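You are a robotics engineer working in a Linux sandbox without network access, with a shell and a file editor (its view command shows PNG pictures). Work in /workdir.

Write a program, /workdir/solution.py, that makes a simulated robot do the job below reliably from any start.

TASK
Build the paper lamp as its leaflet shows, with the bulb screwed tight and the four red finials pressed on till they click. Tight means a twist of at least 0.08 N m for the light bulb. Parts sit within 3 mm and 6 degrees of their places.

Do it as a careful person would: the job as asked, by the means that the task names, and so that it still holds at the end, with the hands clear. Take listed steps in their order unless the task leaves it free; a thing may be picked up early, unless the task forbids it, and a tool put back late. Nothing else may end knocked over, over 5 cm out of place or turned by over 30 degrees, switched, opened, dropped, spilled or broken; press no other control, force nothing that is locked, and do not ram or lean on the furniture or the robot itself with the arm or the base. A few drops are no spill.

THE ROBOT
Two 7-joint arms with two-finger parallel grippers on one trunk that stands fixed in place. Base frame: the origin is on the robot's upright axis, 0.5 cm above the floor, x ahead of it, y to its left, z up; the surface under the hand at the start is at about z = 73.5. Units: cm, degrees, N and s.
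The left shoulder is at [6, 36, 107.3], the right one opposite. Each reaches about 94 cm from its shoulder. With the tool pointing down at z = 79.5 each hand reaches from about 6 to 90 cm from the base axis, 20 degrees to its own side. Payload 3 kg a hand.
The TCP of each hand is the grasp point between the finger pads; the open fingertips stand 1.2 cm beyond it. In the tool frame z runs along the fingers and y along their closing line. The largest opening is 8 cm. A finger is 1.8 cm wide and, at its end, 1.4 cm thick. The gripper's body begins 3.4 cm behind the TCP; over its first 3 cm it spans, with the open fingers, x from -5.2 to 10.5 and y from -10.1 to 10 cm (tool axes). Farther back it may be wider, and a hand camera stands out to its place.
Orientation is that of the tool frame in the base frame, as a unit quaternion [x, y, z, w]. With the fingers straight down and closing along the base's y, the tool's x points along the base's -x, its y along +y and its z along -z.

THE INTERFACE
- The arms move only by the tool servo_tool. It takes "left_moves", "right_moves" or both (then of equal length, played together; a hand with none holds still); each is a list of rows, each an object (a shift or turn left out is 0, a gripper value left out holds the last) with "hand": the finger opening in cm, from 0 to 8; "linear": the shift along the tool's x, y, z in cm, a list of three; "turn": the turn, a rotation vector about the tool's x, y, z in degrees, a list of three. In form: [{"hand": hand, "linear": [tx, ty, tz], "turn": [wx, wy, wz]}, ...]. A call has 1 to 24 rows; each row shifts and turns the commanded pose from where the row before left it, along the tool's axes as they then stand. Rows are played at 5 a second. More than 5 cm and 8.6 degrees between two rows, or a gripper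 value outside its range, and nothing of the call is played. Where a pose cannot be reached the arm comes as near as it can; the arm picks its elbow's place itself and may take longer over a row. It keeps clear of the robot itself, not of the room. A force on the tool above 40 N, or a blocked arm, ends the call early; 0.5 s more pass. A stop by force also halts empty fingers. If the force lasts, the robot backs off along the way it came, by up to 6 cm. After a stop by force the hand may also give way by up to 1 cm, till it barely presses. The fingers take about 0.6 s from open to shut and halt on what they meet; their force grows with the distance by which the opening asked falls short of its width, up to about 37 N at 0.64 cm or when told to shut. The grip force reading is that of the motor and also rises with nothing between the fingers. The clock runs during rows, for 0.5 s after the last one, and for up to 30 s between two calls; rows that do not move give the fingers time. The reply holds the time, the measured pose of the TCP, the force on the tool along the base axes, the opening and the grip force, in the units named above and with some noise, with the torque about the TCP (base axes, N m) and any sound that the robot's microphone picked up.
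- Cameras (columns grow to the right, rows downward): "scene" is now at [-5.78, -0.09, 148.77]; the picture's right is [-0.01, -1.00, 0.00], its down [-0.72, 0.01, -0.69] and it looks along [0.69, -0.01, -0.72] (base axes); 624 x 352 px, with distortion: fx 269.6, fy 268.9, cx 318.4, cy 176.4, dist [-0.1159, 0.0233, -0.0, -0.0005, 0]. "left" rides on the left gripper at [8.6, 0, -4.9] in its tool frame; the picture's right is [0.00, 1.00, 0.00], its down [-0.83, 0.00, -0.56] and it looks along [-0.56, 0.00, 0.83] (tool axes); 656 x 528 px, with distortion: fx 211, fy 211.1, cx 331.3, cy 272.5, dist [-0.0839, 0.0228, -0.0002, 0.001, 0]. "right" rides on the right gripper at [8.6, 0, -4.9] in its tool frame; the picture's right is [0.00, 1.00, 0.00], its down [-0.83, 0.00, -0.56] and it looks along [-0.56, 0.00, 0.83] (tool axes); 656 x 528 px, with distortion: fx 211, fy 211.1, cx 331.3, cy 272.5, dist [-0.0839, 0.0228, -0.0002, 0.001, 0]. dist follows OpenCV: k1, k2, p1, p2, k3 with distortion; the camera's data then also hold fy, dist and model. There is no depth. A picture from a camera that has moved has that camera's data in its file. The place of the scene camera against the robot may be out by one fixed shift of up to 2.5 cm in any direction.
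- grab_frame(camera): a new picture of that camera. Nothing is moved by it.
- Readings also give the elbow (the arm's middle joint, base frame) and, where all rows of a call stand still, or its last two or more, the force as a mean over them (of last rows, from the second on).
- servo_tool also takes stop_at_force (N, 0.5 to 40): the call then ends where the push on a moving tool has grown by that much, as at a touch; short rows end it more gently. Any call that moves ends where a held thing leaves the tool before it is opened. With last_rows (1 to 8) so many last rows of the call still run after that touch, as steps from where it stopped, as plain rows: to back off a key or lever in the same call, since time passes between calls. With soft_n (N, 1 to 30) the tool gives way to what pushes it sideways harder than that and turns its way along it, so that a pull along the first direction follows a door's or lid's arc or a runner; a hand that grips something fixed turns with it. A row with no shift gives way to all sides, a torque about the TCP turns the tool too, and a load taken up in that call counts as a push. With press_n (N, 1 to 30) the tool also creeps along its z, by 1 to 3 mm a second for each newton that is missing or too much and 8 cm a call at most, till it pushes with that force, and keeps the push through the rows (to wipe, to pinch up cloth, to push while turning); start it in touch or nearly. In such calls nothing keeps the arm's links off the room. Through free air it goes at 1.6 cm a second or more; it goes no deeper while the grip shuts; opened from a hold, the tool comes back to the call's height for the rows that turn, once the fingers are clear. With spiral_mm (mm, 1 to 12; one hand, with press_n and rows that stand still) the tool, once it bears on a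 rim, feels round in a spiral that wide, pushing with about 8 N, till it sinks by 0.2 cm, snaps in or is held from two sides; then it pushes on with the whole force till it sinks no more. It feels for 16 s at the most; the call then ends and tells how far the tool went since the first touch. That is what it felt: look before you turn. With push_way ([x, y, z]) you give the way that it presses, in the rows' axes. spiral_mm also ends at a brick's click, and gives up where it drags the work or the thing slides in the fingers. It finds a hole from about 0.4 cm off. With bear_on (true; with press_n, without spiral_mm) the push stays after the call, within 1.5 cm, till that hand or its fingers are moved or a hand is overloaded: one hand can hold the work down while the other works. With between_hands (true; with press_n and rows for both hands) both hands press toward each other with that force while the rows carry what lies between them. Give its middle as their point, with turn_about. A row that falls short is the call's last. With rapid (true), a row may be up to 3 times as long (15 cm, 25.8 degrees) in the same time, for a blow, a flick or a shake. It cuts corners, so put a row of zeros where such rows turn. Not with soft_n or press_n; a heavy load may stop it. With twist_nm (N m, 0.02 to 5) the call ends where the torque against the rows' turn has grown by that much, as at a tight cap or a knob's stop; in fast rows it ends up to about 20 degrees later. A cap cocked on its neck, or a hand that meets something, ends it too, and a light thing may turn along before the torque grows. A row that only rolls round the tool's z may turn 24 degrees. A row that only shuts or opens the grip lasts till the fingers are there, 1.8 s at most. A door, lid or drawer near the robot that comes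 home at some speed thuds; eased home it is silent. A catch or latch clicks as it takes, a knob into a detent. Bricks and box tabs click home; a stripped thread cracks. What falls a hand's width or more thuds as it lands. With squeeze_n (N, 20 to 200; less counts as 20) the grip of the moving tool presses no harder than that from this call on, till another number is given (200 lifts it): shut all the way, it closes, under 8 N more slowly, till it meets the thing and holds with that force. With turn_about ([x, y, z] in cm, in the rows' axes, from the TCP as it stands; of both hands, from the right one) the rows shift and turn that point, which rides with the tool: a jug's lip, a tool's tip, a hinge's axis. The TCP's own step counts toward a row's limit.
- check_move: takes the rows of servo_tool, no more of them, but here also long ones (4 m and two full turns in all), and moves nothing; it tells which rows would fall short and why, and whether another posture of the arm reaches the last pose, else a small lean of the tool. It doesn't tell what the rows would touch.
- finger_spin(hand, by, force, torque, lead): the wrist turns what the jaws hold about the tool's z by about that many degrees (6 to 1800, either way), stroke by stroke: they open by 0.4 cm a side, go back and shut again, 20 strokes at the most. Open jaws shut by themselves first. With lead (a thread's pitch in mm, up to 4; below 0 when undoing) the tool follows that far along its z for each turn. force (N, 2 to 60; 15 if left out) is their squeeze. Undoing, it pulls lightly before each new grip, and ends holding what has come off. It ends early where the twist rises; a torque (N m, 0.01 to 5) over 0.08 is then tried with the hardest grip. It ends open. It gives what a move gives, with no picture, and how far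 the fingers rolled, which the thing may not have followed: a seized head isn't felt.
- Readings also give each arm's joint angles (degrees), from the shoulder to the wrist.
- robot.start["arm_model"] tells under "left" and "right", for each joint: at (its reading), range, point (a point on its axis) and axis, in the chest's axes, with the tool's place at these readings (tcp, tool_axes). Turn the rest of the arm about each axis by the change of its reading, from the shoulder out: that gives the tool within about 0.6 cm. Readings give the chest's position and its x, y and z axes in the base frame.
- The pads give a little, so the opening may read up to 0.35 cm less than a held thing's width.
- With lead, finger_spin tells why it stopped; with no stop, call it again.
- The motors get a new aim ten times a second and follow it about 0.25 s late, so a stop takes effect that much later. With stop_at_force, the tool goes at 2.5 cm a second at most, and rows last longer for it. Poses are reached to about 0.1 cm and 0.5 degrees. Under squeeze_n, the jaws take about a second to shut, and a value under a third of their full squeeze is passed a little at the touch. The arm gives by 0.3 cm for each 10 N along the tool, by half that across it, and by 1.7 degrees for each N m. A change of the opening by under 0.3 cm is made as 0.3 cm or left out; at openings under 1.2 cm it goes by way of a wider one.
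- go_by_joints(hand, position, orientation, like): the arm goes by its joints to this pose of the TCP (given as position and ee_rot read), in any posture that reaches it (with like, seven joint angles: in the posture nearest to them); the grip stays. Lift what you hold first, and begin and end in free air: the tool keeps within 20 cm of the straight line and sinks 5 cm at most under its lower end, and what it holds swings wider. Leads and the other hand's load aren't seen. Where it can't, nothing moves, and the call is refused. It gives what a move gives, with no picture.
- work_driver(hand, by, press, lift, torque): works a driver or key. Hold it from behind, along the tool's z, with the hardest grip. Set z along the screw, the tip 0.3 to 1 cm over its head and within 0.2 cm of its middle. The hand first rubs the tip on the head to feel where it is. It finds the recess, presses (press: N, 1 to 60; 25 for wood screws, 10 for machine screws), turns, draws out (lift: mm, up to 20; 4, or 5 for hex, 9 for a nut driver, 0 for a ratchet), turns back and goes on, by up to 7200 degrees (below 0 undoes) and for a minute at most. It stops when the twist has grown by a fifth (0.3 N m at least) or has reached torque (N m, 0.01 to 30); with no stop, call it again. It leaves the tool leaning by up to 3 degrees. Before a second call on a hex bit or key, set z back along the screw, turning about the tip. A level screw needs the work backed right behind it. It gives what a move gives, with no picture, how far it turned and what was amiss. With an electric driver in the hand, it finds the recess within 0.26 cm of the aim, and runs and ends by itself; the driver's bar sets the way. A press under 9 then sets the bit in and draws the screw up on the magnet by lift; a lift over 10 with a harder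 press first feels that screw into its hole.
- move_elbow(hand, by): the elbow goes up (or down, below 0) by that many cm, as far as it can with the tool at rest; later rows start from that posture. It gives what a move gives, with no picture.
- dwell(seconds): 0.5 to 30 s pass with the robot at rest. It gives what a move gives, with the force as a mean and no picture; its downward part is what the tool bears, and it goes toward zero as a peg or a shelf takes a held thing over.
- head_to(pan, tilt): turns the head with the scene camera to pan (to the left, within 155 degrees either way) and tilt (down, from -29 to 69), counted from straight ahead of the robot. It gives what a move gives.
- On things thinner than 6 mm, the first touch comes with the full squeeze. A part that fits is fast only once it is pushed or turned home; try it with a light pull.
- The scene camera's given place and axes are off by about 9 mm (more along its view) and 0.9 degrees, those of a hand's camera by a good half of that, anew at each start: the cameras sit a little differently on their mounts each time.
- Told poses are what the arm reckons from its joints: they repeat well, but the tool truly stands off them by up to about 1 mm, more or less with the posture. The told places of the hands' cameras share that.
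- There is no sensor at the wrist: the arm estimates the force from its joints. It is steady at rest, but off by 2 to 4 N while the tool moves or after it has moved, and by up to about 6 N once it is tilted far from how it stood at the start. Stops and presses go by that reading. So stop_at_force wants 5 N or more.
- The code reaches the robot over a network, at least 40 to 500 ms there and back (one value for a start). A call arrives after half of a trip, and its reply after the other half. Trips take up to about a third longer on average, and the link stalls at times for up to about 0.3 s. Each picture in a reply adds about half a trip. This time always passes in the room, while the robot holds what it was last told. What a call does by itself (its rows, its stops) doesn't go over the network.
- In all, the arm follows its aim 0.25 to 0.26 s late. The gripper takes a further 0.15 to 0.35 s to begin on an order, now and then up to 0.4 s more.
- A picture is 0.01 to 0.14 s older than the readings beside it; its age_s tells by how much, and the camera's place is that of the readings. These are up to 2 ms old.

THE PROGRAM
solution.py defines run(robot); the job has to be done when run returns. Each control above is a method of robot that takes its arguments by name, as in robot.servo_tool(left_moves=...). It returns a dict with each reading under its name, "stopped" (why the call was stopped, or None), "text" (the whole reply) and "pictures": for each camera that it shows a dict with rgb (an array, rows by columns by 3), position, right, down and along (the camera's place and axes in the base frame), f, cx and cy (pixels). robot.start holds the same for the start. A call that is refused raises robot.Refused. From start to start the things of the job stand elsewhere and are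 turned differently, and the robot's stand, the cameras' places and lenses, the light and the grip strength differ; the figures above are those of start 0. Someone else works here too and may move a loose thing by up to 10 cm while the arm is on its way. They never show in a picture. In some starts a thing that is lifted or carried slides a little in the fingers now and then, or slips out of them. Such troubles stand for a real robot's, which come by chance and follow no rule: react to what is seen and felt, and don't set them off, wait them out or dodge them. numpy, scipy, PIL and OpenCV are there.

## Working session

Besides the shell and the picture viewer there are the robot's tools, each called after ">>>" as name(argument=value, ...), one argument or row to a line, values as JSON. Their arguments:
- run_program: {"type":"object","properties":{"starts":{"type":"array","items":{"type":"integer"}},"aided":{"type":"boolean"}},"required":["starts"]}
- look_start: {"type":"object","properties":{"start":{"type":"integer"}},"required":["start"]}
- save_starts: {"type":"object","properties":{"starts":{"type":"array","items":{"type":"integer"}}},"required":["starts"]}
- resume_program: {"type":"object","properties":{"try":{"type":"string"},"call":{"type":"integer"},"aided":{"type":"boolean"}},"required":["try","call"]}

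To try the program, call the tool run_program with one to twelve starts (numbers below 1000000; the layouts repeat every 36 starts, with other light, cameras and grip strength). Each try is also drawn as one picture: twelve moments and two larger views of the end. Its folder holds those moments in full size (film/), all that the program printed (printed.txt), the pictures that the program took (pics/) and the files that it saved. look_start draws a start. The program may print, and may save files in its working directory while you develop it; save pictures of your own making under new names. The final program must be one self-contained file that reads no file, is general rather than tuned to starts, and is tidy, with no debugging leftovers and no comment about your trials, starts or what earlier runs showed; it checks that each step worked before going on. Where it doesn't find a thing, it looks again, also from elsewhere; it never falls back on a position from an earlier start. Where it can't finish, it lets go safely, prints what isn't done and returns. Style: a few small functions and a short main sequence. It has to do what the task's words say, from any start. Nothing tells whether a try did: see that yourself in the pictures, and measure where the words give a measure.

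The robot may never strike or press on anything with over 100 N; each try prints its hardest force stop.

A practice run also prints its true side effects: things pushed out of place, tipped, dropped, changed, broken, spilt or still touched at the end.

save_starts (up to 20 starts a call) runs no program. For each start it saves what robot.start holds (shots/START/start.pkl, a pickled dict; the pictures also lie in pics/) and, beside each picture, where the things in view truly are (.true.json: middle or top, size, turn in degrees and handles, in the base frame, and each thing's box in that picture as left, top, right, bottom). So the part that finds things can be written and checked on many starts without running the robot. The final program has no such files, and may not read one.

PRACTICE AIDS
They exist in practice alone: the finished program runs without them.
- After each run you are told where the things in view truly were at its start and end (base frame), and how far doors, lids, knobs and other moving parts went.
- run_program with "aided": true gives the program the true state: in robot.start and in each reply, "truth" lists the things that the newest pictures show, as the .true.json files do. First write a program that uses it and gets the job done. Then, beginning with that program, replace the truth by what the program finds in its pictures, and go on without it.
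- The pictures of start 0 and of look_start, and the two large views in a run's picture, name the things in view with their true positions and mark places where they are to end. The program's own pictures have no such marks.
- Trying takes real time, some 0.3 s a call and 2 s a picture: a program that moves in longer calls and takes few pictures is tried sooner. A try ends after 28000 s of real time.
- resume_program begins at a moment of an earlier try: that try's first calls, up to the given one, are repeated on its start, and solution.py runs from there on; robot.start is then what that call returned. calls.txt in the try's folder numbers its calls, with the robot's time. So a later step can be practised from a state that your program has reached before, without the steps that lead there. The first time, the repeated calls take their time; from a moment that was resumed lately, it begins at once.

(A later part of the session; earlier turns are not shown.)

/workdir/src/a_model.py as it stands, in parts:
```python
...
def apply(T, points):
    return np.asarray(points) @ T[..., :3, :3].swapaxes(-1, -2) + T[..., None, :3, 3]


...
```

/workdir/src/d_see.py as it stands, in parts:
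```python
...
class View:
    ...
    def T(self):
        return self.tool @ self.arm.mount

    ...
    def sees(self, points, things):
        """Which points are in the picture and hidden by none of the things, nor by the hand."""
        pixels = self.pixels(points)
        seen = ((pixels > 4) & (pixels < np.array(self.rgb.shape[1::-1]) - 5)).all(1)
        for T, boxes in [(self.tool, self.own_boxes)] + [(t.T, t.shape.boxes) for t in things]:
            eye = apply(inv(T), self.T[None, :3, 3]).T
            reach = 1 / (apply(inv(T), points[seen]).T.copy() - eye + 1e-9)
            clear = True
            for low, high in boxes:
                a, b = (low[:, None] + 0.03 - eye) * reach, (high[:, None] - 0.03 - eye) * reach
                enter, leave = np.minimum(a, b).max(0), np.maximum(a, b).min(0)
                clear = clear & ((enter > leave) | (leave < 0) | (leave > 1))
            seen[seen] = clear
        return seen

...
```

```bash
cd /workdir && cat src/e_find.py src/f_handle.py; ls dev; cat dev/build.py
```

```text
# ---------------------------------------------------------------- finding

SEEN = 0.33    # the least match of a thing that is there

# How far x, y, z, yaw, pitch and roll may be off: at first sight, when seen before, and in the hand.
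ROUGH = dict(plinth=(1, 1, 0.3, 4, 0, 0), frame=(1, 1, 0.1, 4, 0, 0), bulb=(0.6, 0.6, 0.4, 12, 6, 0),
             finial=(0.4, 0.4, 0.2, 0, 0, 0), post=(0.15, 0.15, 0.05, 2, 0.7, 0.7),
             panel=(0.3, 0.1, 0.05, 1, 0, 2))
CLOSE = dict(ROUGH, plinth=(0.3, 0.3, 0.02, 2, 0, 0), frame=(0.3, 0.3, 0.02, 2, 0, 0),
             bulb=(0.3, 0.3, 0.03, 6, 1, 0), finial=(0.3, 0.3, 0.02, 0, 0, 0),
             board=(0.2, 0.2, 0.02, 0.3, 0, 0))
HELD = dict(bulb=(0.2, 0.05, 0.2, 4, 6, 4), post=(0.2, 0.05, 0.3, 0.7, 3, 0.7),
            panel=(0.3, 0.05, 0.3, 0.7, 3, 0.7), frame=(0.3, 0.1, 0.2, 1.5, 3, 2),
            finial=(0.2, 0.05, 0.2, 1, 3, 1))


def locate(world, thing, views):
    """Tells whether the views show the thing: where it was, in a holder, or on the work surface."""
    guesses = [thing.T] + sightings(world, thing, views, ROUND if thing.name != "finial" else [0])
    if thing is world.plinth:
        guesses += [T @ pose(yaw=a) for T in guesses[1:2] for a in range(-30, 60, 15)]
    return best_match(world, thing, guesses, views, ROUGH[thing.name]) > SEEN


def search(world, thing):
    """Looks for a thing from ever more places, beginning where it was last."""
    x, y, _ = world.on_board(thing.T)
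    spots = [(x - 4, y, 0), (x, y, 90), (x, y, 180)]
    spots += sorted(product((-8, 10), (-36, -12, 12, 36), (0, 180)), key=lambda spot: abs(spot[1] - y))
    views = []
    for x, y, yaw in spots:
        arm = max(world.arms, key=lambda arm: arm.side * y - 10 * arm.parked)
        views.append(overlook(world, arm, world.board.T @ pose(x, y, 20, yaw * arm.side)))
        if len(views) > 1 and locate(world, thing, views):
            return
    raise Trouble(f"a {thing.name} is nowhere to be seen")


def calibrate(world, arm):
    """Looks at the plinth from all sides, which shows how the camera sits on the hand."""
    x, y, z = world.plinth.T[:3, 3]
    s = arm.side
    tour = [world.board.T @ pose(2, 25 * s, 27), pose(x - 6, y + 14 * s, z + 22, roll=-30 * s),
            pose(x - 4, y + 3 * s, z + 23, 90 * s), pose(x - 14, y + 2 * s, z + 19, pitch=-20),
            pose(x - 2, y + 5 * s, z + 24, -90 * s), pose(x - 8, y + 3 * s, z + 22, 180, 25),
            world.board.T @ pose(12, 30 * s, 26, 180)]
    views = [overlook(world, arm, T) for T in tour]
    if fit(world, world.plinth, views, (0.5, 0.5, 0.5, 1, 0, 0), (0.4, 0.4, 0.6, 0.5, 0.5, 0.5)) < SEEN:
        raise Trouble("the views of the plinth do not agree")
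    return views


def face_grooves(world, post, views):
    """Turns a post's pose so that its grooves lie where the views show dark stripes."""
    darkness = np.zeros(4)
    stripes = np.array([[(1.2, y, z) for z in range(3, 16)] for y in (0, -0.8, 0.8)])
    for (face, turn), view in product(enumerate(QUARTERS), views):
        x, y, _ = (inv(post.T @ turn) @ view.T)[:3, 3]
        points = apply(post.T @ turn, stripes)
        light = view.colours(points).mean(2)
        if x > 1.2 * abs(y):
            darkness[face] += (light[1:].min(0) - light[0] - 0.17) @ view.sees(points[0], world.things)
    post.put(post.T @ QUARTERS[np.argmax(darkness + np.roll(darkness, -1))], post.base)


def survey(world):
    """Finds the board, the plinth, the leaflet and all parts."""
    board, views = world.board, []
    for arm in world.arms:
        follow(arm, [raised(arm.T, 112 - arm.T[2, 3]), pose(50, 20 * arm.side, 112) @ DOWN])
        views.append(arm.look())
    guesses = sightings(world, board, views, range(-40, 41, 2))
    if not guesses:
        raise Trouble("the work board is not in sight")
    board.put(guesses[0])
    fit(world, board, views, (1, 1, 0.8, 1.5, 0, 0))
    leaflet = Thing("leaflet", pose())
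    guesses = [board.T @ pose(21, y, TABLE, pitch=-63) for y in range(-10, 11, 5)]
    best_match(world, leaflet, guesses, views, (2, 2.5, 0, 6, 0, 0))
    world.things.append(leaflet)
    if not locate(world, world.plinth, views):
        search(world, world.plinth)
    world.things.append(world.plinth)
    views = [view for arm in reversed(world.arms) for view in calibrate(world, arm)]
    fit(world, board, views, (0.5, 0.5, 0.5, 1, 0, 0))
    fit(world, leaflet, views, (0.7, 0.7, 0.5, 1, 0, 0))
    for part in world.named("post") + world.named("panel"):
        if part.name == "post":
            face_grooves(world, part, views)
        fit(world, part, views, ROUGH[part.name])
    for name in ["frame", "bulb"] + 4 * ["finial"]:
        part = Thing(name, board.T)
        if not locate(world, part, views):
            search(world, part)
        world.things.append(part)


# ---------------------------------------------------------------- handling

def confirm(world, thing, *views):
    """Measures a thing anew, where it should be."""
    before, spread = thing.T, CLOSE[thing.name]
    if isinstance(thing.base, Arm):
        views, spread = [copy(view) for view in views], HELD[thing.name]
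        for view in views:
            view.tool = view.arm.T
    if fit(world, thing, views, spread) < SEEN:
        thing.put(before, thing.base)
        raise Trouble(f"the {thing.name} is not where it was", thing)


def check_grip(arm):
    if not -0.35 < arm.width - KINDS[arm.load.name].width < 0.3:
        raise Trouble(f"the {arm.load.name} is not in the {arm.name} hand", arm.load)


def pick(world, arm, part, grasp):
    kind = KINDS[part.name]
    arm.grip(kind.width + PLAY)
    travel(world, arm, part.T @ grasp)
    confirm(world, part, arm.look())
    follow(arm, [raised(part.T @ grasp, 3.5)])
    confirm(world, part, arm.look())
    if arm.move(raised(part.T @ grasp, 3), part.T @ grasp, step=0.4, stop_at_force=7)["stopped"]:
        raise Trouble(f"the fingers met something by the {part.name}", part)
    arm.grip(0, kind.squeeze)
    arm.load = part
    part.put(arm.T @ inv(grasp), arm)
    check_grip(arm)


def insert(world, arm, place):
    """Brings the held part over its place, and lowers it till it stands there."""
    part, kind = arm.load, KINDS[arm.load.name]
    aim = lambda height: pose(*nudge, height) @ place.T @ inv(part.local)
    gap = lambda: part.T[2, 3] - place.T[2, 3]
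    travel(world, arm, place.T @ inv(part.local))
    for nudge in [(0, 0), *circle(0.17, count=6)]:
        views = []
        for height in (6, 3):
            follow(arm, [aim(kind.depth + height)])
            views.append(arm.look())
        check_grip(arm)
        confirm(world, part, *views)
        if place.base is world.plinth:
            confirm(world, world.plinth, *views)
        follow(arm, [aim(kind.depth + 2), aim(kind.depth + 0.5)])
        if not arm.move(aim(kind.depth - 0.5), step=0.1, stop_at_force=5)["stopped"]:
            confirm(world, part, arm.look())
            if gap() < kind.depth - 0.3:
                if not arm.move(aim(0.3), step=0.4, stop_at_force=8)["stopped"]:
                    arm.move(aim(-0.3), step=0.1, stop_at_force=6)
                return
        follow(arm, [raised(arm.T, kind.depth + 1 - gap())])
    raise Trouble(f"the {part.name} does not go in")


def release(world, arm, place):
    part, arm.load = arm.load, None
    arm.grip(arm.width + PLAY)
    part.put(place.T, place.base)
    follow(arm, [Relief(world).above(arm, arm.aim, arm.tips())])
    confirm(world, part, arm.look())
    if place.base is world.plinth:
        part.put(place.T, place.base)


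def press_home(arm):
    reply = arm.move(raised(arm.T, -2), step=0.1, stop_at_force=30)
    print(reply["text"])


def screw_tight(world, bulb):
    """Takes the bulb from straight above and turns it till it resists."""
    poses = world.plinth.T @ grasps([(0, 0, 9.2)], ROUND, [0])
    relief, tips = Relief(world, bulb), fingers(5.2).cloud(1)
    arm, T = min(product(world.arms, poses), key=lambda pair: pair[0].strain(pair[1]) +
                 abs(pair[0].posture(pair[1])[6] + 45) / 1000)
    arm.grip(KINDS["bulb"].width + PLAY)
    travel(world, arm, T)
    if arm.move(T, step=0.4, stop_at_force=7)["stopped"]:
        raise Trouble("the fingers met something by the bulb", bulb)
    for _ in range(5):
        reply = arm.call("finger_spin", hand=arm.name, by=720, force=15, torque=0.13, lead=2.8)
        if reply["stopped"]:
            break
    arm.grip(KINDS["bulb"].width + PLAY)
    bulb.put(world.plinth.T @ pose(z=3.7), world.plinth)
    follow(arm, [raised(arm.T, 8)])
    fit(world, world.plinth, [arm.look()], ROUGH["plinth"])


def transfer(world, step):
    pick(world, step.arm, step.part, step.grasp)
    insert(world, step.arm, step.place)
    seated = step.place.seat is not None
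    if seated and step.part.name == "finial":
        press_home(step.arm)
    release(world, step.arm, step.place)
    if seated and step.part.name == "bulb":
        screw_tight(world, step.part)
    step.part.seat = step.place.seat


def install(world, name):
    while parts := [part for part in world.named(name) if part.seat is None]:
        transfer(world, next_step(world, parts))


def run(robot):
    world = World(robot)
    survey(world)
    for name in KINDS:
        install(world, name)
M5.pkl
ba.py
base0.py
build.py
cal.pkl
col.py
e1.py
e10.py
e11.py
e2.py
e3.py
e4.py
e5.py
e6.py
e7.py
e8.py
e9.py
fv.py
geo.py
kin.py
lay.py
lg.sh
m.png
m1.py
m2.py
m3.py
m4.py
m5.py
m6.py
m7.py
ml.npy
mont.py
off.py
p1.txt
p2.txt
plantest.py
s1.py
s2.py
s3.py
s4.py
s5.py
show.sh
t_collect.py
t_fine.py
t_grid.py
t_x.py
tail.py
truth.py
w12.pkl
w20.pkl
w23.pkl
w8.pkl
w9.pkl
z.png
import sys,glob,pickle
s=''.join(open(f).read() for f in sorted(glob.glob('/workdir/src/[a-z]_*.py')))
if sys.argv[1:]!=['final']:
    R=None;a=sys.argv[1:]
    ex=[x for x in a if x.endswith('.py')];a=[x for x in a if x not in ex]
    if a:
        n=int(a[1]);R=pickle.dumps((n,pickle.load(open(f'/workdir/runs/{a[0]}/dump.pkl','rb'))[1][n]))
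    s+=open('/workdir/dev/tail.py').read()+f'\n_RESUME={R!r}\n'+''.join(open(x).read() for x in ex)
open('/workdir/solution.py','w').write(s)
compile(s,'s','exec')
```

```bash
cd /workdir && cat dev/tail.py dev/fv.py dev/lg.sh dev/kin.py dev/truth.py dev/off.py; cat dev/plantest.py; ls runs shots | head -80
```

```text
# ======================= development logging (not part of the program)
import pickle as _pk, traceback as _tb, time as _time
np.set_printoptions(precision=2, suppress=True, linewidth=220)
_L=open('log.txt','w');_F=[];_S={};_G=dict(n=0,pics=0,w=None,clock=0)
def _log(*a): print(f"[{_G['n']}]",*a,file=_L,flush=True)
def _xyz(T): return np.r_[T[:3,3],Rotation.from_matrix(T[:3,:3]).as_euler('ZYX',degrees=True)]
class _Robot:
    def __init__(s,r): s.r=r;s.start=dict(r.start);s.Refused=r.Refused
    def __getattr__(s,name):
        def f(**k):
            if _G['w'] and _G['w'].plinth in _G['w'].things:_S[_G['n']]=_state(_G['w'])
            rep=getattr(s.r,name)(**k);_G['n']+=1;_G['clock']=rep.get('clock',_G['clock'])
            if name=='grab_frame':
                p=rep['pictures'][k['camera']];p['id']=_G['n'];cv2.imwrite(f"v{_G['n']}.jpg",np.asarray(p['rgb'])[...,::-1],[cv2.IMWRITE_JPEG_QUALITY,98,cv2.IMWRITE_JPEG_SAMPLING_FACTOR,0x111111])
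                if 'truth' in rep:_S[('truth',_G['n'])]=rep['truth']
            else:
                h=k.get('hand') or ('left' if 'left_moves' in k else 'right')
                extra={a:b for a,b in rep.items() if not a.startswith(('left','right','chest','head','stopped')) and a not in('text','pictures','clock','truth','stopped')}
                _log(name[:5],h[0],f"t{_G['clock']:.0f}",len(k.get(h+'_moves',[])),k.get('stop_at_force',''),rep.get(h+'_position'),'F',rep.get(h+'_contact_force'),'w',rep.get(h+'_grip_width'),'j3',rep.get(h+'_joint angles',[0]*3)[2],(rep.get('stopped') or '').replace('stopped in ','').replace('the force on the tool changed by as much','F').replace(' hand)',')')[:28],extra or '')
            return rep
        return f
def _state(w):
    ix=lambda b:None if b is None else b.name if isinstance(b,Arm) else w.things.index(b)
    return dict(things=[(t.name,t.local.copy(),ix(t.base),t.seat) for t in w.things],arms=[{k:v for k,v in vars(a).items() if k in('mount','told_mount','opening','parked')} for a in w.arms])
_fit=fit
def fit(world,thing,views,spread,*a,**k):
    T0=thing.T.copy();P=thing.pivot();others=[(t.name,t.T.copy(),t.base is thing) for t in world.things if t is not thing]
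    vs=[dict(pic={x:y for x,y in v.picture.items() if x!='rgb'},T=v.tool,w=v.width,cam=v.arm.name,mount=v.arm.mount) for v in views]
    r=_fit(world,thing,views,spread,*a,**k)
    _F.append(dict(name=thing.name,T0=T0,T=thing.T.copy(),spread=spread,held=isinstance(thing.base,Arm),others=others,views=vs,r=r))
    _log(f'   fit#{len(_F)-1}',thing.name,'held'*isinstance(thing.base,Arm),len(views),f'{r:.2f}',_xyz(inv(P)@thing.T@inv(T0)@P))
    return r
_vi=View.__init__
def _v2(s,arm,p): _vi(s,arm,p);s.width=arm.width
View.__init__=_v2
_transfer=transfer
def transfer(world,st):
    _S[_G['n']]=_state(world);ln=lambda T:round(np.degrees(np.arccos(min(1,-T[2,2]))))
    m=f"{st.part.name[:4]}@{_G['n']}{st.arm.name[0]}{ln(st.part.T@st.grasp)}/{ln(st.place.T@st.grasp)}"+'*'*(st.place.seat is None)
    print(m,end=' ');_log('=====',m,world.on_board(st.part.T),'->',world.on_board(st.place.T),'grasp',_xyz(st.grasp@DOWN).round(1))
    _transfer(world,st)
_survey=survey
def survey(w):
    _G['w']=w
    if not _RESUME: return _survey(w)
    n,S=_pk.loads(_RESUME);_G['n']+=n
    w.things=[Thing(a,b) for a,b,_,_ in S['things']];A={a.name:a for a in w.arms}
    for t,(_,_,b,seat) in zip(w.things,S['things']): t.base=None if b is None else A.get(b) or w.things[b];t.seat=seat
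    w.board,w.plinth=w.named('board')[0],w.named('plinth')[0]
    for a,d in zip(w.arms,S['arms']): vars(a).update(d);a.load=next((t for t in w.things if t.base is a),None)
_run=run
def run(robot):
    r=_Robot(robot);t0=_time.process_time()
    if _RESUME: r.start['pictures']={h:r.grab_frame(camera=h)['pictures'][h] for h in('left','right')}
    try: _run(r)
    except Exception as e: _log(_tb.format_exc());print('\nEXC',repr(e)[:200],[f'{f.name}:{f.lineno}' for f in _tb.extract_tb(e.__traceback__)][-4:])
    print(f"END calls {_G['n']} clock {_G['clock']:.0f} cpu {_time.process_time()-t0:.0f}")
    _pk.dump((_F,_S),open('dump.pkl','wb'))
"""fv.py RUN fit#... : overlays of logged fits (red = before, green = after)"""
from off import *
def restore(run,f):
    arms={};V=[]
    for d in f['views']:
        a=arms.setdefault(d['cam'],FakeArm(d['cam']));a.T,a.width,a.mount=d['T'],d['w'],d['mount']
        V.append(View(a,dict(d['pic'],rgb=cv2.imread(f"{run}/v{d['pic']['id']}.jpg")[...,::-1])))
    t=Thing(f['name'],f['T0'])
    if f['held']:t.put(f['T0'],a)
    w=World.__new__(World);w.things=[t];w.arms=list(arms.values())
    for n,T,r in f['others']:
        o=Thing(n,T);w.things.append(o)
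        if r:o.put(T,t)
    w.board=w.named('board')[0];w.plinth=(w.named('plinth')+[None])[0]
    return w,t,V
class FakeArm(Arm):
    T=width=None
    def __init__(s,n):s.name=n
def rundir(r): return glob.glob(f'/workdir/runs/{r}')[0] if '_' in r else glob.glob(f'/workdir/runs/{r}_*')[0]
def dump(r): return pickle.load(open(rundir(r)+'/dump.pkl','rb'))
if __name__=='__main__':
    ims=[];size=int(sys.argv[1])
    for k in sys.argv[2:]:
        if k.startswith('0') or '_' in k: run=rundir(k);F,S=dump(k);continue
        full=k.endswith('f');f=F[int(k.rstrip('f'))];w,t,V=restore(run,f);t.put(f['T'],t.base)
        g=w.things if full else [t]+[o for o in w.things if o.base is t]
        im=draw(V[-1],g,w.things,size);cv2.putText(im,f"{k} {f['r']:.2f}",(3,14),0,.5,(0,255,255));ims.append(im)
    mont(ims,min(len(ims),1400//size))
# lg.sh RUN FROM [TO] [grep]
awk -v a=$2 -v b=${3:-99999} '{n=$1;gsub(/[][]/,"",n)} n+0>=a && n+0<=b' /workdir/runs/$1*/log.txt | sed 's/servo //; s/  */ /g; s/\[ /[/g; s/ \]/]/g; s/, / /g; s/-0\. /0 /g; s/\b0\. /0 /g; s/\b0\.\([0-9]\)/.\1/g' | grep -E "${4:-.}" | cut -c1-170
import pickle,numpy as np
from scipy.spatial.transform import Rotation as Rot
AM=pickle.load(open('/workdir/shots/26/start.pkl','rb'))['arm_model']
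def fk(h,q):
    m=AM[h];R=np.eye(3);t=np.array([0,0,107.3]);P=[];A=[]
    Rs=Rot.from_rotvec(np.array(m['axis'])*(np.array(q)-m['at'])[:,None],degrees=True).as_matrix()
    for p,a,r in zip(np.array(m['point']),np.array(m['axis']),Rs):
        P.append(R@p+t);A.append(R@a);t=R@(p-r@p)+t;R=R@r
    T=np.eye(4);T[:3,3]=R@m['tcp']+t;T[:3,:3]=R@np.array(m['tool_axes']).T
    return T,np.array(P),np.array(A)
def ik(h,q,G,n=1):
    q=np.array(q,float)
    for i in range(n+2):
        T,P,A=fk(h,q);J=np.r_[np.cross(A,T[:3,3]-P).T/100,A.T]
        e=np.r_[(G-T)[:3,3]/100,Rot.from_matrix(G[:3,:3]@T[:3,:3].T).as_rotvec()]/max(1,n-i)
        q+=np.degrees(J.T@np.linalg.solve(J@J.T+1e-5*np.eye(6),e))
    return q
if __name__=='__main__':
    np.set_printoptions(precision=0,suppress=True,linewidth=200)
    for q in([-123.1, 27.9, 131.3, 140.3, -24.6, 61.0, -45.2],[-127.8, 32.1, 135.5, 143.4, -25.7, 62.9, -31.2]):print(fk('left',q)[1][2:5].ravel())
    L=pickle.load(open('runs/014_start20/el.pkl','rb'))
    q=None
    for i,(h,t,c,T,qq,e,st) in enumerate(L):
        if t=='m':q=ik(h,q,T,10)
        else:
            if q is not None:print(np.array(L[i-1][4]),q)
            q=qq
import json
def truth(s):
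    out={}
    for c in ['scene','right','left']:
        for t in json.load(open(f'/workdir/shots/{s}/pics/000_{c}.true.json'))['things']:
            out[(t['name'],tuple(t.get('centre',t.get('top',[]))))]=t
    return list(out.values())
if __name__=='__main__':
    for s in range(36):
        print('---',s)
        T=truth(s)
        names=[]
        for t in T:
            if t['name'] not in names: names.append(t['name'])
        for n in names:
            L=[t for t in T if t['name']==n]
            print('  ',n,L[0]['size'],' '.join(f"({t['centre'][0]},{t['centre'][1]}|{t['yaw']:.0f}/{t['tilt']})" for t in L),L[0]['foot_top_z'])
import sys,time,types,pickle,glob
sys.path.insert(0,'/workdir/dev')
from truth import truth
from mont import mont
exec(''.join(open(f).read() for f in sorted(glob.glob('/workdir/src/[a-z]_*.py'))))
np.set_printoptions(precision=2,suppress=True,linewidth=220)
def load(path):
    D=pickle.load(open(path,'rb'));arms={};V=[]
    for d in D:
        a=arms.setdefault(d['cam'],types.SimpleNamespace(name=d['cam'],mount=d['told'],told_mount=d['told']))
        a.T,a.width=d['T'],d['w'];V.append(View(a,d['pic']))
    return arms,V
def xyz(T): return np.r_[T[:3,3],Rotation.from_matrix(T[:3,:3]).as_euler('ZYX',degrees=True)]
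def draw(v,group,things,z=2,pad=25):
    P,n,_=v.contours(group,things);uv=v.pixels(P)
    if not len(uv): uv=np.array([[0,0],[655,527.]])
    lo=np.clip(uv.min(0)-pad,0,[600,480]).astype(int);hi=np.clip(uv.max(0)+pad,20,[656,528]).astype(int)
    if z>20: z=z/max(hi-lo)
    im=cv2.resize((255*(np.asarray(v.picture['rgb'])[lo[1]:hi[1],lo[0]:hi[0],::-1]/255)**.7).astype(np.uint8),None,fx=z,fy=z,interpolation=cv2.INTER_CUBIC)
    for p in ((uv-lo+.5)*z-.5): cv2.circle(im,(int(round(p[0])),int(round(p[1]))),1,(0,255,0),-1)
    return im
import sys,time,types
sys.path.insert(0,'/workdir/dev')
from truth import truth
exec(''.join(open('/workdir/src/'+f).read() for f in('a_model.py','b_arm.py','c_plan.py')))
np.set_printoptions(precision=1,suppress=True,linewidth=200)
def mkworld(s):
    T=truth(s);N=lambda n:[t for t in T if n in t['name']]
    ps=sorted(N('post'),key=lambda t:t['centre'][1]);z=N('plinth')[0]['foot_top_z'][0]
    d=np.subtract(ps[3]['centre'],ps[0]['centre']);yaw=np.degrees(np.arctan2(-d[0],d[1]))
    w=types.SimpleNamespace()
    w.board=Thing('board',pose(*ps[0]['centre'][:2],z,yaw)@pose(-11.5,-14.4))
    t=N('plinth')[0];w.plinth=Thing('plinth',pose(*t['centre'][:2],z,t['yaw']))
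    w.things=[w.board,w.plinth,Thing('leaflet',pose(),w.board)]
    w.things+=[Thing('post',R@pose(yaw=a),w.board) for R,a in zip(RACKS['post'],(-90,0,0,-90))]
    w.things+=[Thing('panel',R,w.board) for R in RACKS['panel']]
    t=N('frame')[0];w.things.append(Thing('frame',pose(*t['centre'][:2],z,t['yaw'])))
    t=N('bulb')[0];w.things.append(Thing('bulb',pose(*t['centre'],HEAD(s,t),t['tilt'])@pose(z=-3.3)))
    for t in N('finial'): w.things.append(Thing('finial',pose(*t['centre'][:2],t['foot_top_z'][0])))
    w.arms=[Arm(None,None,'left',1),Arm(None,None,'right',-1)]
    for a in w.arms: a.T=pose(40,36*a.side,108)@DOWN
    return w
HEAD=lambda s,t:t['yaw']+float(sys.argv[3]) if len(sys.argv)>3 else t['yaw']
def do(w,st):
    a,p=st.arm,st.part
    for o in w.arms:
        if o is not a:o.T=pose(40,36*o.side,108)@DOWN
    a.opening=KINDS[p.name].width+PLAY
    n=sum(map(len,route(w,a,p.T@st.grasp)));a.T=T0=p.T@st.grasp
    p.put(p.T,a);a.load=p;a.opening=KINDS[p.name].width
    try: n+=sum(map(len,route(w,a,st.place.T@st.grasp)))
    except Trouble: n='NOROUTE'
    a.T=st.place.T@st.grasp;p.put(st.place.T,st.place.base);p.seat=st.place.seat;a.load=None
    ln=lambda T:round(np.degrees(np.arccos(min(1,-T[2,2]))))
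    return f"{a.name[0]}{ln(T0)}"+(f"/{ln(a.T)}" if ln(T0)!=ln(a.T) else '')+('' if p.seat is not None else '*')+(f'[{n}]' if n=='NOROUTE' or n>75 else '')
if __name__=='__main__':
  for s in eval(sys.argv[1]):
    w=mkworld(s);o=f'{s}';t0=time.time()
    for name in KINDS:
        o+=f' |{name[:3]}'
        for k in range(9):
            parts=[t for t in w.things if t.name==name and t.seat is None]
            if not parts:break
            try:
                if name[:2] not in sys.argv[2]: raise Trouble('')
                o+=' '+do(w,next_step(w,parts))
            except Trouble as e:
                if str(e):o+=' FAIL'+str(e)[:6]
                for p,g in zip(parts,free_seats(w,name)): p.put(g[0].T,w.plinth);p.seat=g[0].seat
    print(o,f'{time.time()-t0:.0f}s',flush=True)
runs:
003_start12
004_start1
005_start1
006_start1
007_start1
008_start1
009_start1
010_start1
011_start12
011_start22
011_start8
012_start20
012_start22
012_start23
012_start26
012_start33
012_start9
013_start26
014_start20
015_start1
016_start1
017_start1
018_start1
019_start1
020_start1

shots:
0
1
10
11
12
13
14
15
16
17
18
19
2
20
21
22
23
24
25
26
27
28
29
3
30
31
32
33
34
35
4
5
6
7
8
9
```

View /workdir/start0/pics/000_scene.png

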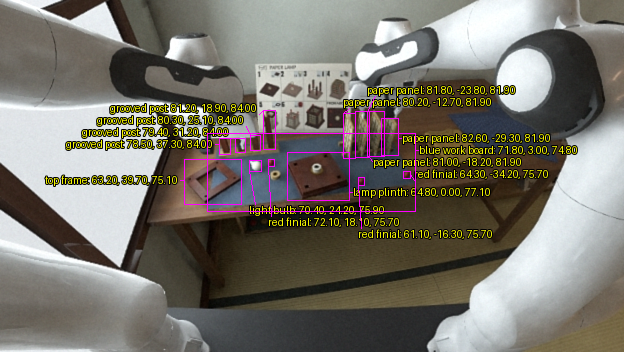

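```bash
cd /workdir && python3 - <<'E'
import re
p='src/d_see.py';s=open(p).read()
s=s.replace("""            reach = 1 / (apply(inv(T), points[seen]).T.copy() - eye + 1e-9)
            clear = True
""","""            rays = apply(inv(T), points[seen]).T.copy() - eye + 1e-9
            clear, reach, skin = True, 1 / rays, 0.4 / norm(rays, axis=0)
""").replace("clear = clear & ((enter > leave) | (leave < 0) | (leave > 1))","clear = clear & ((enter > leave) | (leave < 0) | (np.minimum(leave, enter + skin) > 1))")
open(p,'w').write(s)
E
cat runs/020_start1/printed.txt; echo; head -3 runs/020_start1/calls.txt | cut -c1-150; sed -n '74,82p' runs/020_start1/calls.txt | cut -c1-100; tail -3 runs/020_start1/calls.txt | cut -c1-100; sh dev/lg.sh 020 0 999 =====; sh dev/lg.sh 020 0 82;  sh dev/lg.sh 020 205
```

```text
post@78l0/0 post@98l10/10 post@123l0/0 post@171l0/0 pane@191l20/20 
EXC Trouble('the panel is not where it was', <<run_path>.Thing object at 0x7f6c7e71b750>) ['transfer:1026', 'transfer:968', 'release:932', 'confirm:878']
END calls 212 clock 510 cpu 7

1 2.3 s servo_tool
2 2.5 s grab_frame
3 4.4 s servo_tool
74 290.3 s servo_tool
75 291.6 s servo_tool
76 291.8 s grab_frame
77 292.2 s grab_frame
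78 292.5 s grab_frame
79 294.2 s servo_tool
80 296.9 s servo_tool
81 297.2 s grab_frame
82 298.5 s servo_tool
210 508.6 s servo_tool
211 509.7 s servo_tool
212 510.0 s grab_frame
[78] ===== post@78l0/0 [11.55 14.41 .13] -> [10.19 6.23 1.87] grasp [0 0 15.7 0 0 0.]
[98] ===== post@98l10/10 [11.55 33.09 .13] -> [10.23 -6.24 1.87] grasp [0 0 15.7 -90. -10. 0.]
[123] ===== post@123l0/0 [11.57 26.86 .14] -> [-2.26 6.24 1.85] grasp [0 0 15.7 0 0 0.]
[171] ===== post@171l0/0 [11.58 20.67 .12] -> [-2.2 -6.1 1.87] grasp [0 0 15.7 0 0 0.]
[191] ===== pane@191l20/20 [5.99 -16.54 .03] -> [10.13 .04 3.26] grasp [0 0 14.1 0 -20. 0.]
[78] ===== post@78l0/0 [11.55 14.41 .13] -> [10.19 6.23 1.87] grasp [0 0 15.7 0 0 0.]
[79] l t294 1 [69.69 3.56 92.32] F [1.1 -.3 -.6] w 3.98 j3 13.9 
[80] l t297 10 [77.38 18.03 96.82] F [.7 -.4 .3] w 3.98 j3 15.0 
[81] fit#0 post 1 .69 [.01 -.02 .01 -.37 -.17 -.04]
[82] l t298 2 [77.42 17.93 95.09] F [.5 -1.6 -.4] w 3.98 j3 14.9 
 File "solution.py" line 1040 in run
 try: _run(r)
 ~~~~^^^
 File "solution.py" line 983 in run
 install(world name)
 ~~~~~~~^^^^^^^^^^^^^
 File "solution.py" line 976 in install
 transfer(world next_step(world parts))
 ~~~~~~~~^^^^^^^^^^^^^^^^^^^^^^^^^^^^^^^^
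 File "solution.py" line 1026 in transfer
 _transfer(world,st)
 ~~~~~~~~~^^^^^^^^^^
 File "solution.py" line 968 in transfer
 release(world step.arm step.place)
 ~~~~~~~^^^^^^^^^^^^^^^^^^^^^^^^^^^^^
 File "solution.py" line 932 in release
 confirm(world part arm.look())
 ~~~~~~~^^^^^^^^^^^^^^^^^^^^^^^^^
 File "solution.py" line 878 in confirm
 raise Trouble(f"the {thing.name} is not where it was" thing)
<run_path>.Trouble: ('the panel is not where it was' <<run_path>.Thing object at 0x7f6c7e71b750>)
[205] l t496 12 5 [75.93 3.67 107.47] F [.8 -1.1 .0] w .59 j3 35.0 
[206] fit#36 panel held 1 .83 [-.09 .01 .03 .04 -.23 -.05]
[207] l t502 24 8 [75.95 3.72 97.97] F [-.3 -.8 -.2] w .59 j3 35.8 
[208] l t505 13 8 [75.97 3.84 93.21] F [-.5 -.7 -1.4] w .59 j3 34.7 
[209] l t507 7 6 [75.98 3.77 93.08] F [-.6 -1.2 -.7] w .59 j3 34.4 row 7 (left): F as was asked 
[210] l t509 1 [75.98 3.78 93.08] F [-.6 -1.0 -.9] w 2.2 j3 34.4 
[211] l t510 2 [76.0 3.79 96.11] F [.9 -.9 -1.4] w 2.2 j3 35.0 
[212] fit#37 panel 1 .27 [.3 -.01 .03 .01 0 -.44]
[212] Traceback (most recent call last):
```

```bash
cd /workdir && python3 dev/build.py 020_start1 191
```

```text
(no output)
```

>>> resume_program(
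  try="020_start1",
  call=191,
  aided=true,
)

```text
start 1: the program ran to its end; ended at 577 s after 55 calls; force stops 0; side effects: none; picture: runs/021_start1/film.png
truly, at the start (base frame, cm): lamp plinth middle [69.8, 3.6, 78.3], turned -90.0 degrees; grooved post middle [77.4, 36.5, 85.2], turned -90.0 degrees; grooved post middle [77.4, 30.3, 85.2], turned 0.0 degrees; grooved post middle [77.4, 24.1, 85.2], turned 0.0 degrees; grooved post middle [77.3, 17.9, 85.2], turned -90.0 degrees; paper panel middle [71.7, -13.2, 83.2], turned 180.0 degrees; paper panel middle [71.7, -18.8, 83.2], turned 180.0 degrees; paper panel middle [71.6, -24.4, 83.2], turned 180.0 degrees; paper panel middle [71.6, -30.0, 83.2], turned 180.0 degrees; top frame middle [56.4, 38.4, 76.4], turned -104.0 degrees; light bulb middle [54.4, 4.8, 77.2], turned -100.0 degrees; red finial middle [65.4, -33.1, 76.9], turned -62.0 degrees; red finial middle [52.3, -1.1, 76.9], turned -148.0 degrees; red finial middle [58.5, -17.1, 76.9], turned -54.0 degrees; red finial middle [80.2, -26.4, 76.9], turned 44.0 degrees; blue work board middle [65.8, 3.6, 76.0], turned -90.0 degrees
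truly, at the end (base frame, cm): lamp plinth middle [69.8, 3.6, 78.3], turned -90.0 degrees; grooved post middle [76.0, -2.7, 86.9], turned 0.0 degrees; grooved post middle [63.6, 9.8, 86.9], turned -91.0 degrees; grooved post middle [63.9, 22.2, 76.9], turned 3.0 degrees; grooved post middle [76.0, 9.7, 86.9], turned -180.0 degrees; paper panel middle [76.0, 3.5, 86.4], turned 90.0 degrees; paper panel middle [69.8, 9.7, 86.4], turned 180.0 degrees; paper panel middle [71.6, -24.4, 83.2], turned 180.0 degrees; paper panel middle [58.8, -4.4, 81.1], turned -147.0 degrees; top frame middle [56.4, 38.4, 76.4], turned -104.0 degrees; light bulb middle [69.8, 3.6, 82.7], turned -175.0 degrees; red finial middle [65.4, -33.1, 76.9], turned -62.0 degrees; red finial middle [52.3, -1.1, 76.9], turned -148.0 degrees; red finial middle [58.5, -17.1, 76.9], turned -54.0 degrees; red finial middle [80.2, -26.4, 76.9], turned 44.0 degrees; blue work board middle [65.8, 3.6, 76.0], turned -90.0 degrees
pane@193l20/20 pane@214r20/20 pane@237r2/0 
EXC Trouble('the right hand was stopped on its way') ['transfer:964', 'insert:906', 'travel:455', 'follow:417']
END calls 246 clock 577 cpu 3
```

View /workdir/runs/021_start1/film.png

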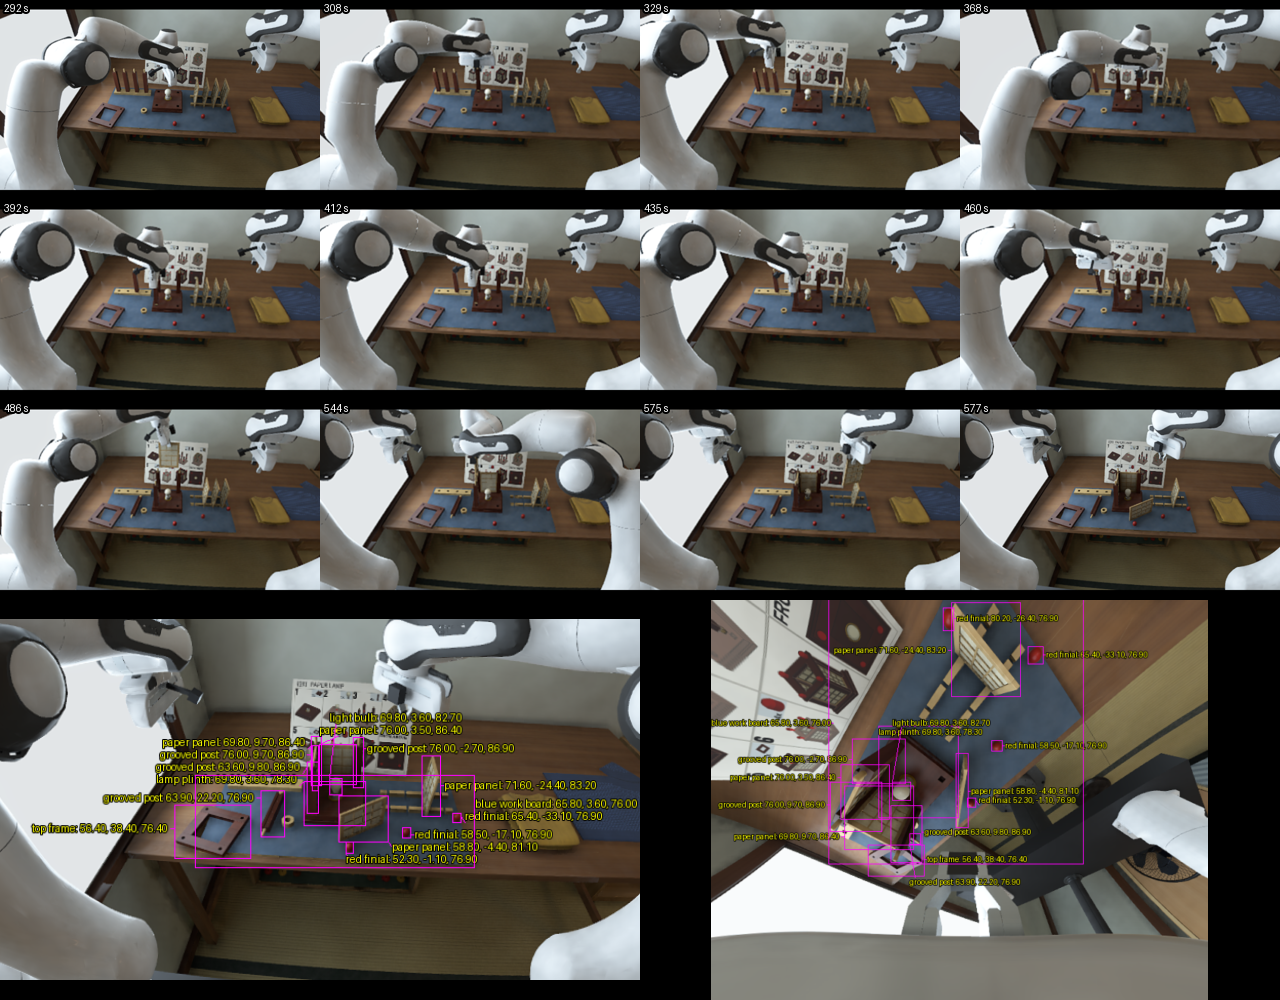

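```bash
cd /workdir && sh dev/lg.sh 021 214 | grep -v '^ ' | head -50; sh dev/lg.sh 020 171 190
```

```text
[214] fit#5 panel 1 .43 [.02 -.02 0 .85 0 2.47]
[214] ===== pane@214r20/20 [5.99 -22.13 .07] -> [4.03 6.2 3.24] grasp [0 0 14.1 0 -20. 0.]
[215] r t509 1 [63.51 -38.45 107.67] F [-2.5 -.2 -1.0] w 2.16 j3 5.2 
[216] l t515 24 [68.54 25.75 104.1] F [-.2 -.8 .1] w 2.2 j3 13.4 
[217] l t520 20 [64.12 45.61 107.83] F [1.0 -1.4 .1] w 2.2 j3 -1.0 
[218] r t524 21 [71.64 -19.05 93.04] F [-1.5 -1.3 -2.0] w 2.16 j3 13.1 
[219] fit#6 panel 1 .77 [.05 .02 -.01 -.19 0 .29]
[220] r t526 2 [71.63 -19.07 93.39] F [-1.7 -.3 -2.4] w 2.16 j3 13.3 
[221] fit#7 panel 1 .74 [0 -.01 -.01 .03 0 .02]
[222] r t529 11 7 [71.64 -19.16 89.86] F [-2.8 .6 -1.5] w 2.16 j3 11.1 
[223] r t531 1 [71.65 -19.12 89.89] F [-1.8 .2 -2.0] w .59 j3 11.5 
[224] r t536 22 [69.86 9.74 111.41] F [-2.7 1.9 -2.2] w .59 j3 19.5 
[225] r t537 2 [69.78 9.78 114.14] F [-.8 1.6 -1.7] w .59 j3 19.5 
[227] r t539 2 [69.83 9.7 111.08] F [-2.6 1.2 -2.8] w .59 j3 22.2 
[228] fit#8 panel held 2 .79 [-.02 .01 .11 .04 .18 -.11]
[228] fit#9 plinth 2 .35 [0 -.02 0 -.15 0 0.]
[229] r t541 3 [69.8 9.76 108.71] F [-.9 .3 -1.6] w .59 j3 21.8 
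[230] r t544 12 5 [69.76 9.77 107.7] F [-1.2 -.4 1.3] w .59 j3 21.6 
[231] fit#10 panel held 1 .82 [-.02 0 .04 .01 -.05 -.03]
[232] r t550 24 8 [69.72 9.74 98.11] F [-2.3 1.8 -.4] w .59 j3 19.0 
[233] r t553 13 8 [69.71 9.71 93.44] F [.1 .5 -1.9] w .59 j3 17.3 
[234] r t555 7 6 [69.71 9.72 93.31] F [-2.3 -.2 .0] w .59 j3 17.2 row 6 (right): F as was aske 
[235] r t556 1 [69.72 9.72 93.31] F [-2.3 -.2 -.3] w 2.2 j3 17.2 
[236] r t558 2 [69.64 9.72 96.12] F [-2.5 1.8 -.3] w 2.2 j3 17.9 
[237] fit#11 panel 1 .90 [.06 0 .01 -.14 0 .1]
[237] ===== pane@237r2/0 [5.95 -33.32 .09] -> [4.03 -6.22 3.24] grasp [3. 0 14.1 0 0 0.]
[238] r t559 1 [69.64 9.72 96.1] F [-2.5 1.8 -.3] w 2.2 j3 17.8 
[239] r t563 17 [74.41 -30.27 92.82] F [-2.1 2.3 -1.5] w 2.2 j3 20.9 
[240] fit#12 panel 1 .75 [.08 .02 -.03 .31 0 .4]
[241] r t565 2 [74.51 -30.36 93.36] F [-1.8 1.9 -2.5] w 2.2 j3 21.0 
[242] fit#13 panel 1 .91 [-.1 0 0 -.12 0 .1]
[243] r t568 11 7 [74.46 -30.33 89.89] F [-2.7 -.4 -1.4] w 2.2 j3 20.3 
[244] r t569 1 [74.46 -30.34 89.89] F [-2.7 -.4 -1.4] w .59 j3 20.3 
[245] r t575 24 [63.91 -17.06 109.3] F [-2.5 -.8 -1.7] w .59 j3 39.9 
[246] r t577 17 [65.1 -12.71 110.14] F [-2.2 1.2 -.3] w .0 j3 42.1 row 4 (right): the held thin {'heard': 'thud'}
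[246] Traceback (most recent call last):
[171] fit#25 post 1 .61 [.08 -.03 -.01 -.22 0 -.06]
[171] ===== post@171l0/0 [11.58 20.67 .12] -> [-2.2 -6.1 1.87] grasp [0 0 15.7 0 0 0.]
[172] l t441 1 [63.47 9.86 98.53] F [.8 .3 -.5] w 3.98 j3 24.2 
[173] l t446 24 [77.43 24.17 96.82] F [-.5 -1.7 -.9] w 3.98 j3 5.8 
[174] fit#26 post 1 .70 [-.11 -.08 .01 .66 .21 -.35]
[175] l t448 2 [77.3 24.17 95.09] F [-.4 -.9 .4] w 3.98 j3 5.6 
[176] fit#27 post 1 .69 [-.01 -.03 .02 .03 -.04 -.08]
[177] l t451 11 7 [77.27 24.13 91.62] F [.4 -1.2 .1] w 3.98 j3 5.4 
[178] l t452 1 [77.26 24.12 91.62] F [.7 -1.3 -.1] w 2.39 j3 5.3 
[179] l t457 17 [63.5 -2.48 95.53] F [-.1 -.8 .0] w 2.38 j3 14.0 
[180] l t458 3 [63.52 -2.47 100.73] F [.7 -1.1 -1.1] w 2.38 j3 14.4 
[182] l t460 2 [63.52 -2.47 97.67] F [.2 -.7 -.3] w 2.38 j3 14.0 
[183] fit#28 post held 2 .66 [-.03 .05 .01 .1 -.32 .42]
[183] fit#29 plinth 2 .64 [-.1 -.02 -.01 .19 0 0.]
[184] l t462 3 [63.47 -2.54 95.23] F [.0 -.4 .9] w 2.38 j3 13.8 
[185] l t465 12 5 [63.48 -2.54 94.22] F [.2 -1.1 .6] w 2.38 j3 13.6 
[186] fit#30 post held 1 .71 [-.03 0 .01 -.03 -.83 -.06]
[187] l t466 3 8 [63.42 -2.56 93.66] F [1.6 -.1 1.5] w 2.38 j3 13.5 
[188] l t469 8 6 [63.44 -2.59 93.34] F [.3 1.0 6.0] w 2.38 j3 13.6 
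[189] l t470 1 [63.45 -2.58 93.34] F [.3 .2 .5] w 3.98 j3 13.6 
[190] l t472 3 [63.41 -2.55 98.29] F [-.3 -.9 .2] w 3.98 j3 14.0 
```

```bash
cd /workdir && paste <(sed -n '170,192p' runs/020_start1/calls.txt) <(sed -n '170,192p' runs/021_start1/calls.txt) | cut -c1-100 | sed -n '1p;8,12p;22p'; ls runs/021_start1 | grep -v jpg; ls runs/021_start1/film; grep -h "held thin" runs/*/log.txt runs/*/printed.txt | cut -c1-200
```

```text
170 439.2 s servo_tool	170 439.8 s servo_tool
177 451.1 s servo_tool	177 451.6 s servo_tool
178 452.4 s servo_tool	178 452.9 s servo_tool
179 456.8 s servo_tool	179 454.8 s servo_tool
180 458.1 s servo_tool	180 456.1 s servo_tool
181 458.3 s grab_frame	181 456.4 s grab_frame
191 472.0 s grab_frame	191 467.9 s grab_frame
calls.txt
dump.pkl
film
film.png
log.txt
pics
printed.txt
solution.py
00_292s.png
01_308s.png
02_329s.png
03_368s.png
04_392s.png
05_412s.png
06_435s.png
07_460s.png
08_486s.png
09_544s.png
10_575s.png
11_577s.png
[246] servo r t577 17  [65.1, -12.71, 110.14] F [-2.2, 1.2, -0.3] w 0.0 j3 42.1 row 4 (right): the held thin {'heard': 'thud'}
```

```bash
cd /workdir && python3 dev/build.py
```

```text
(no output)
```

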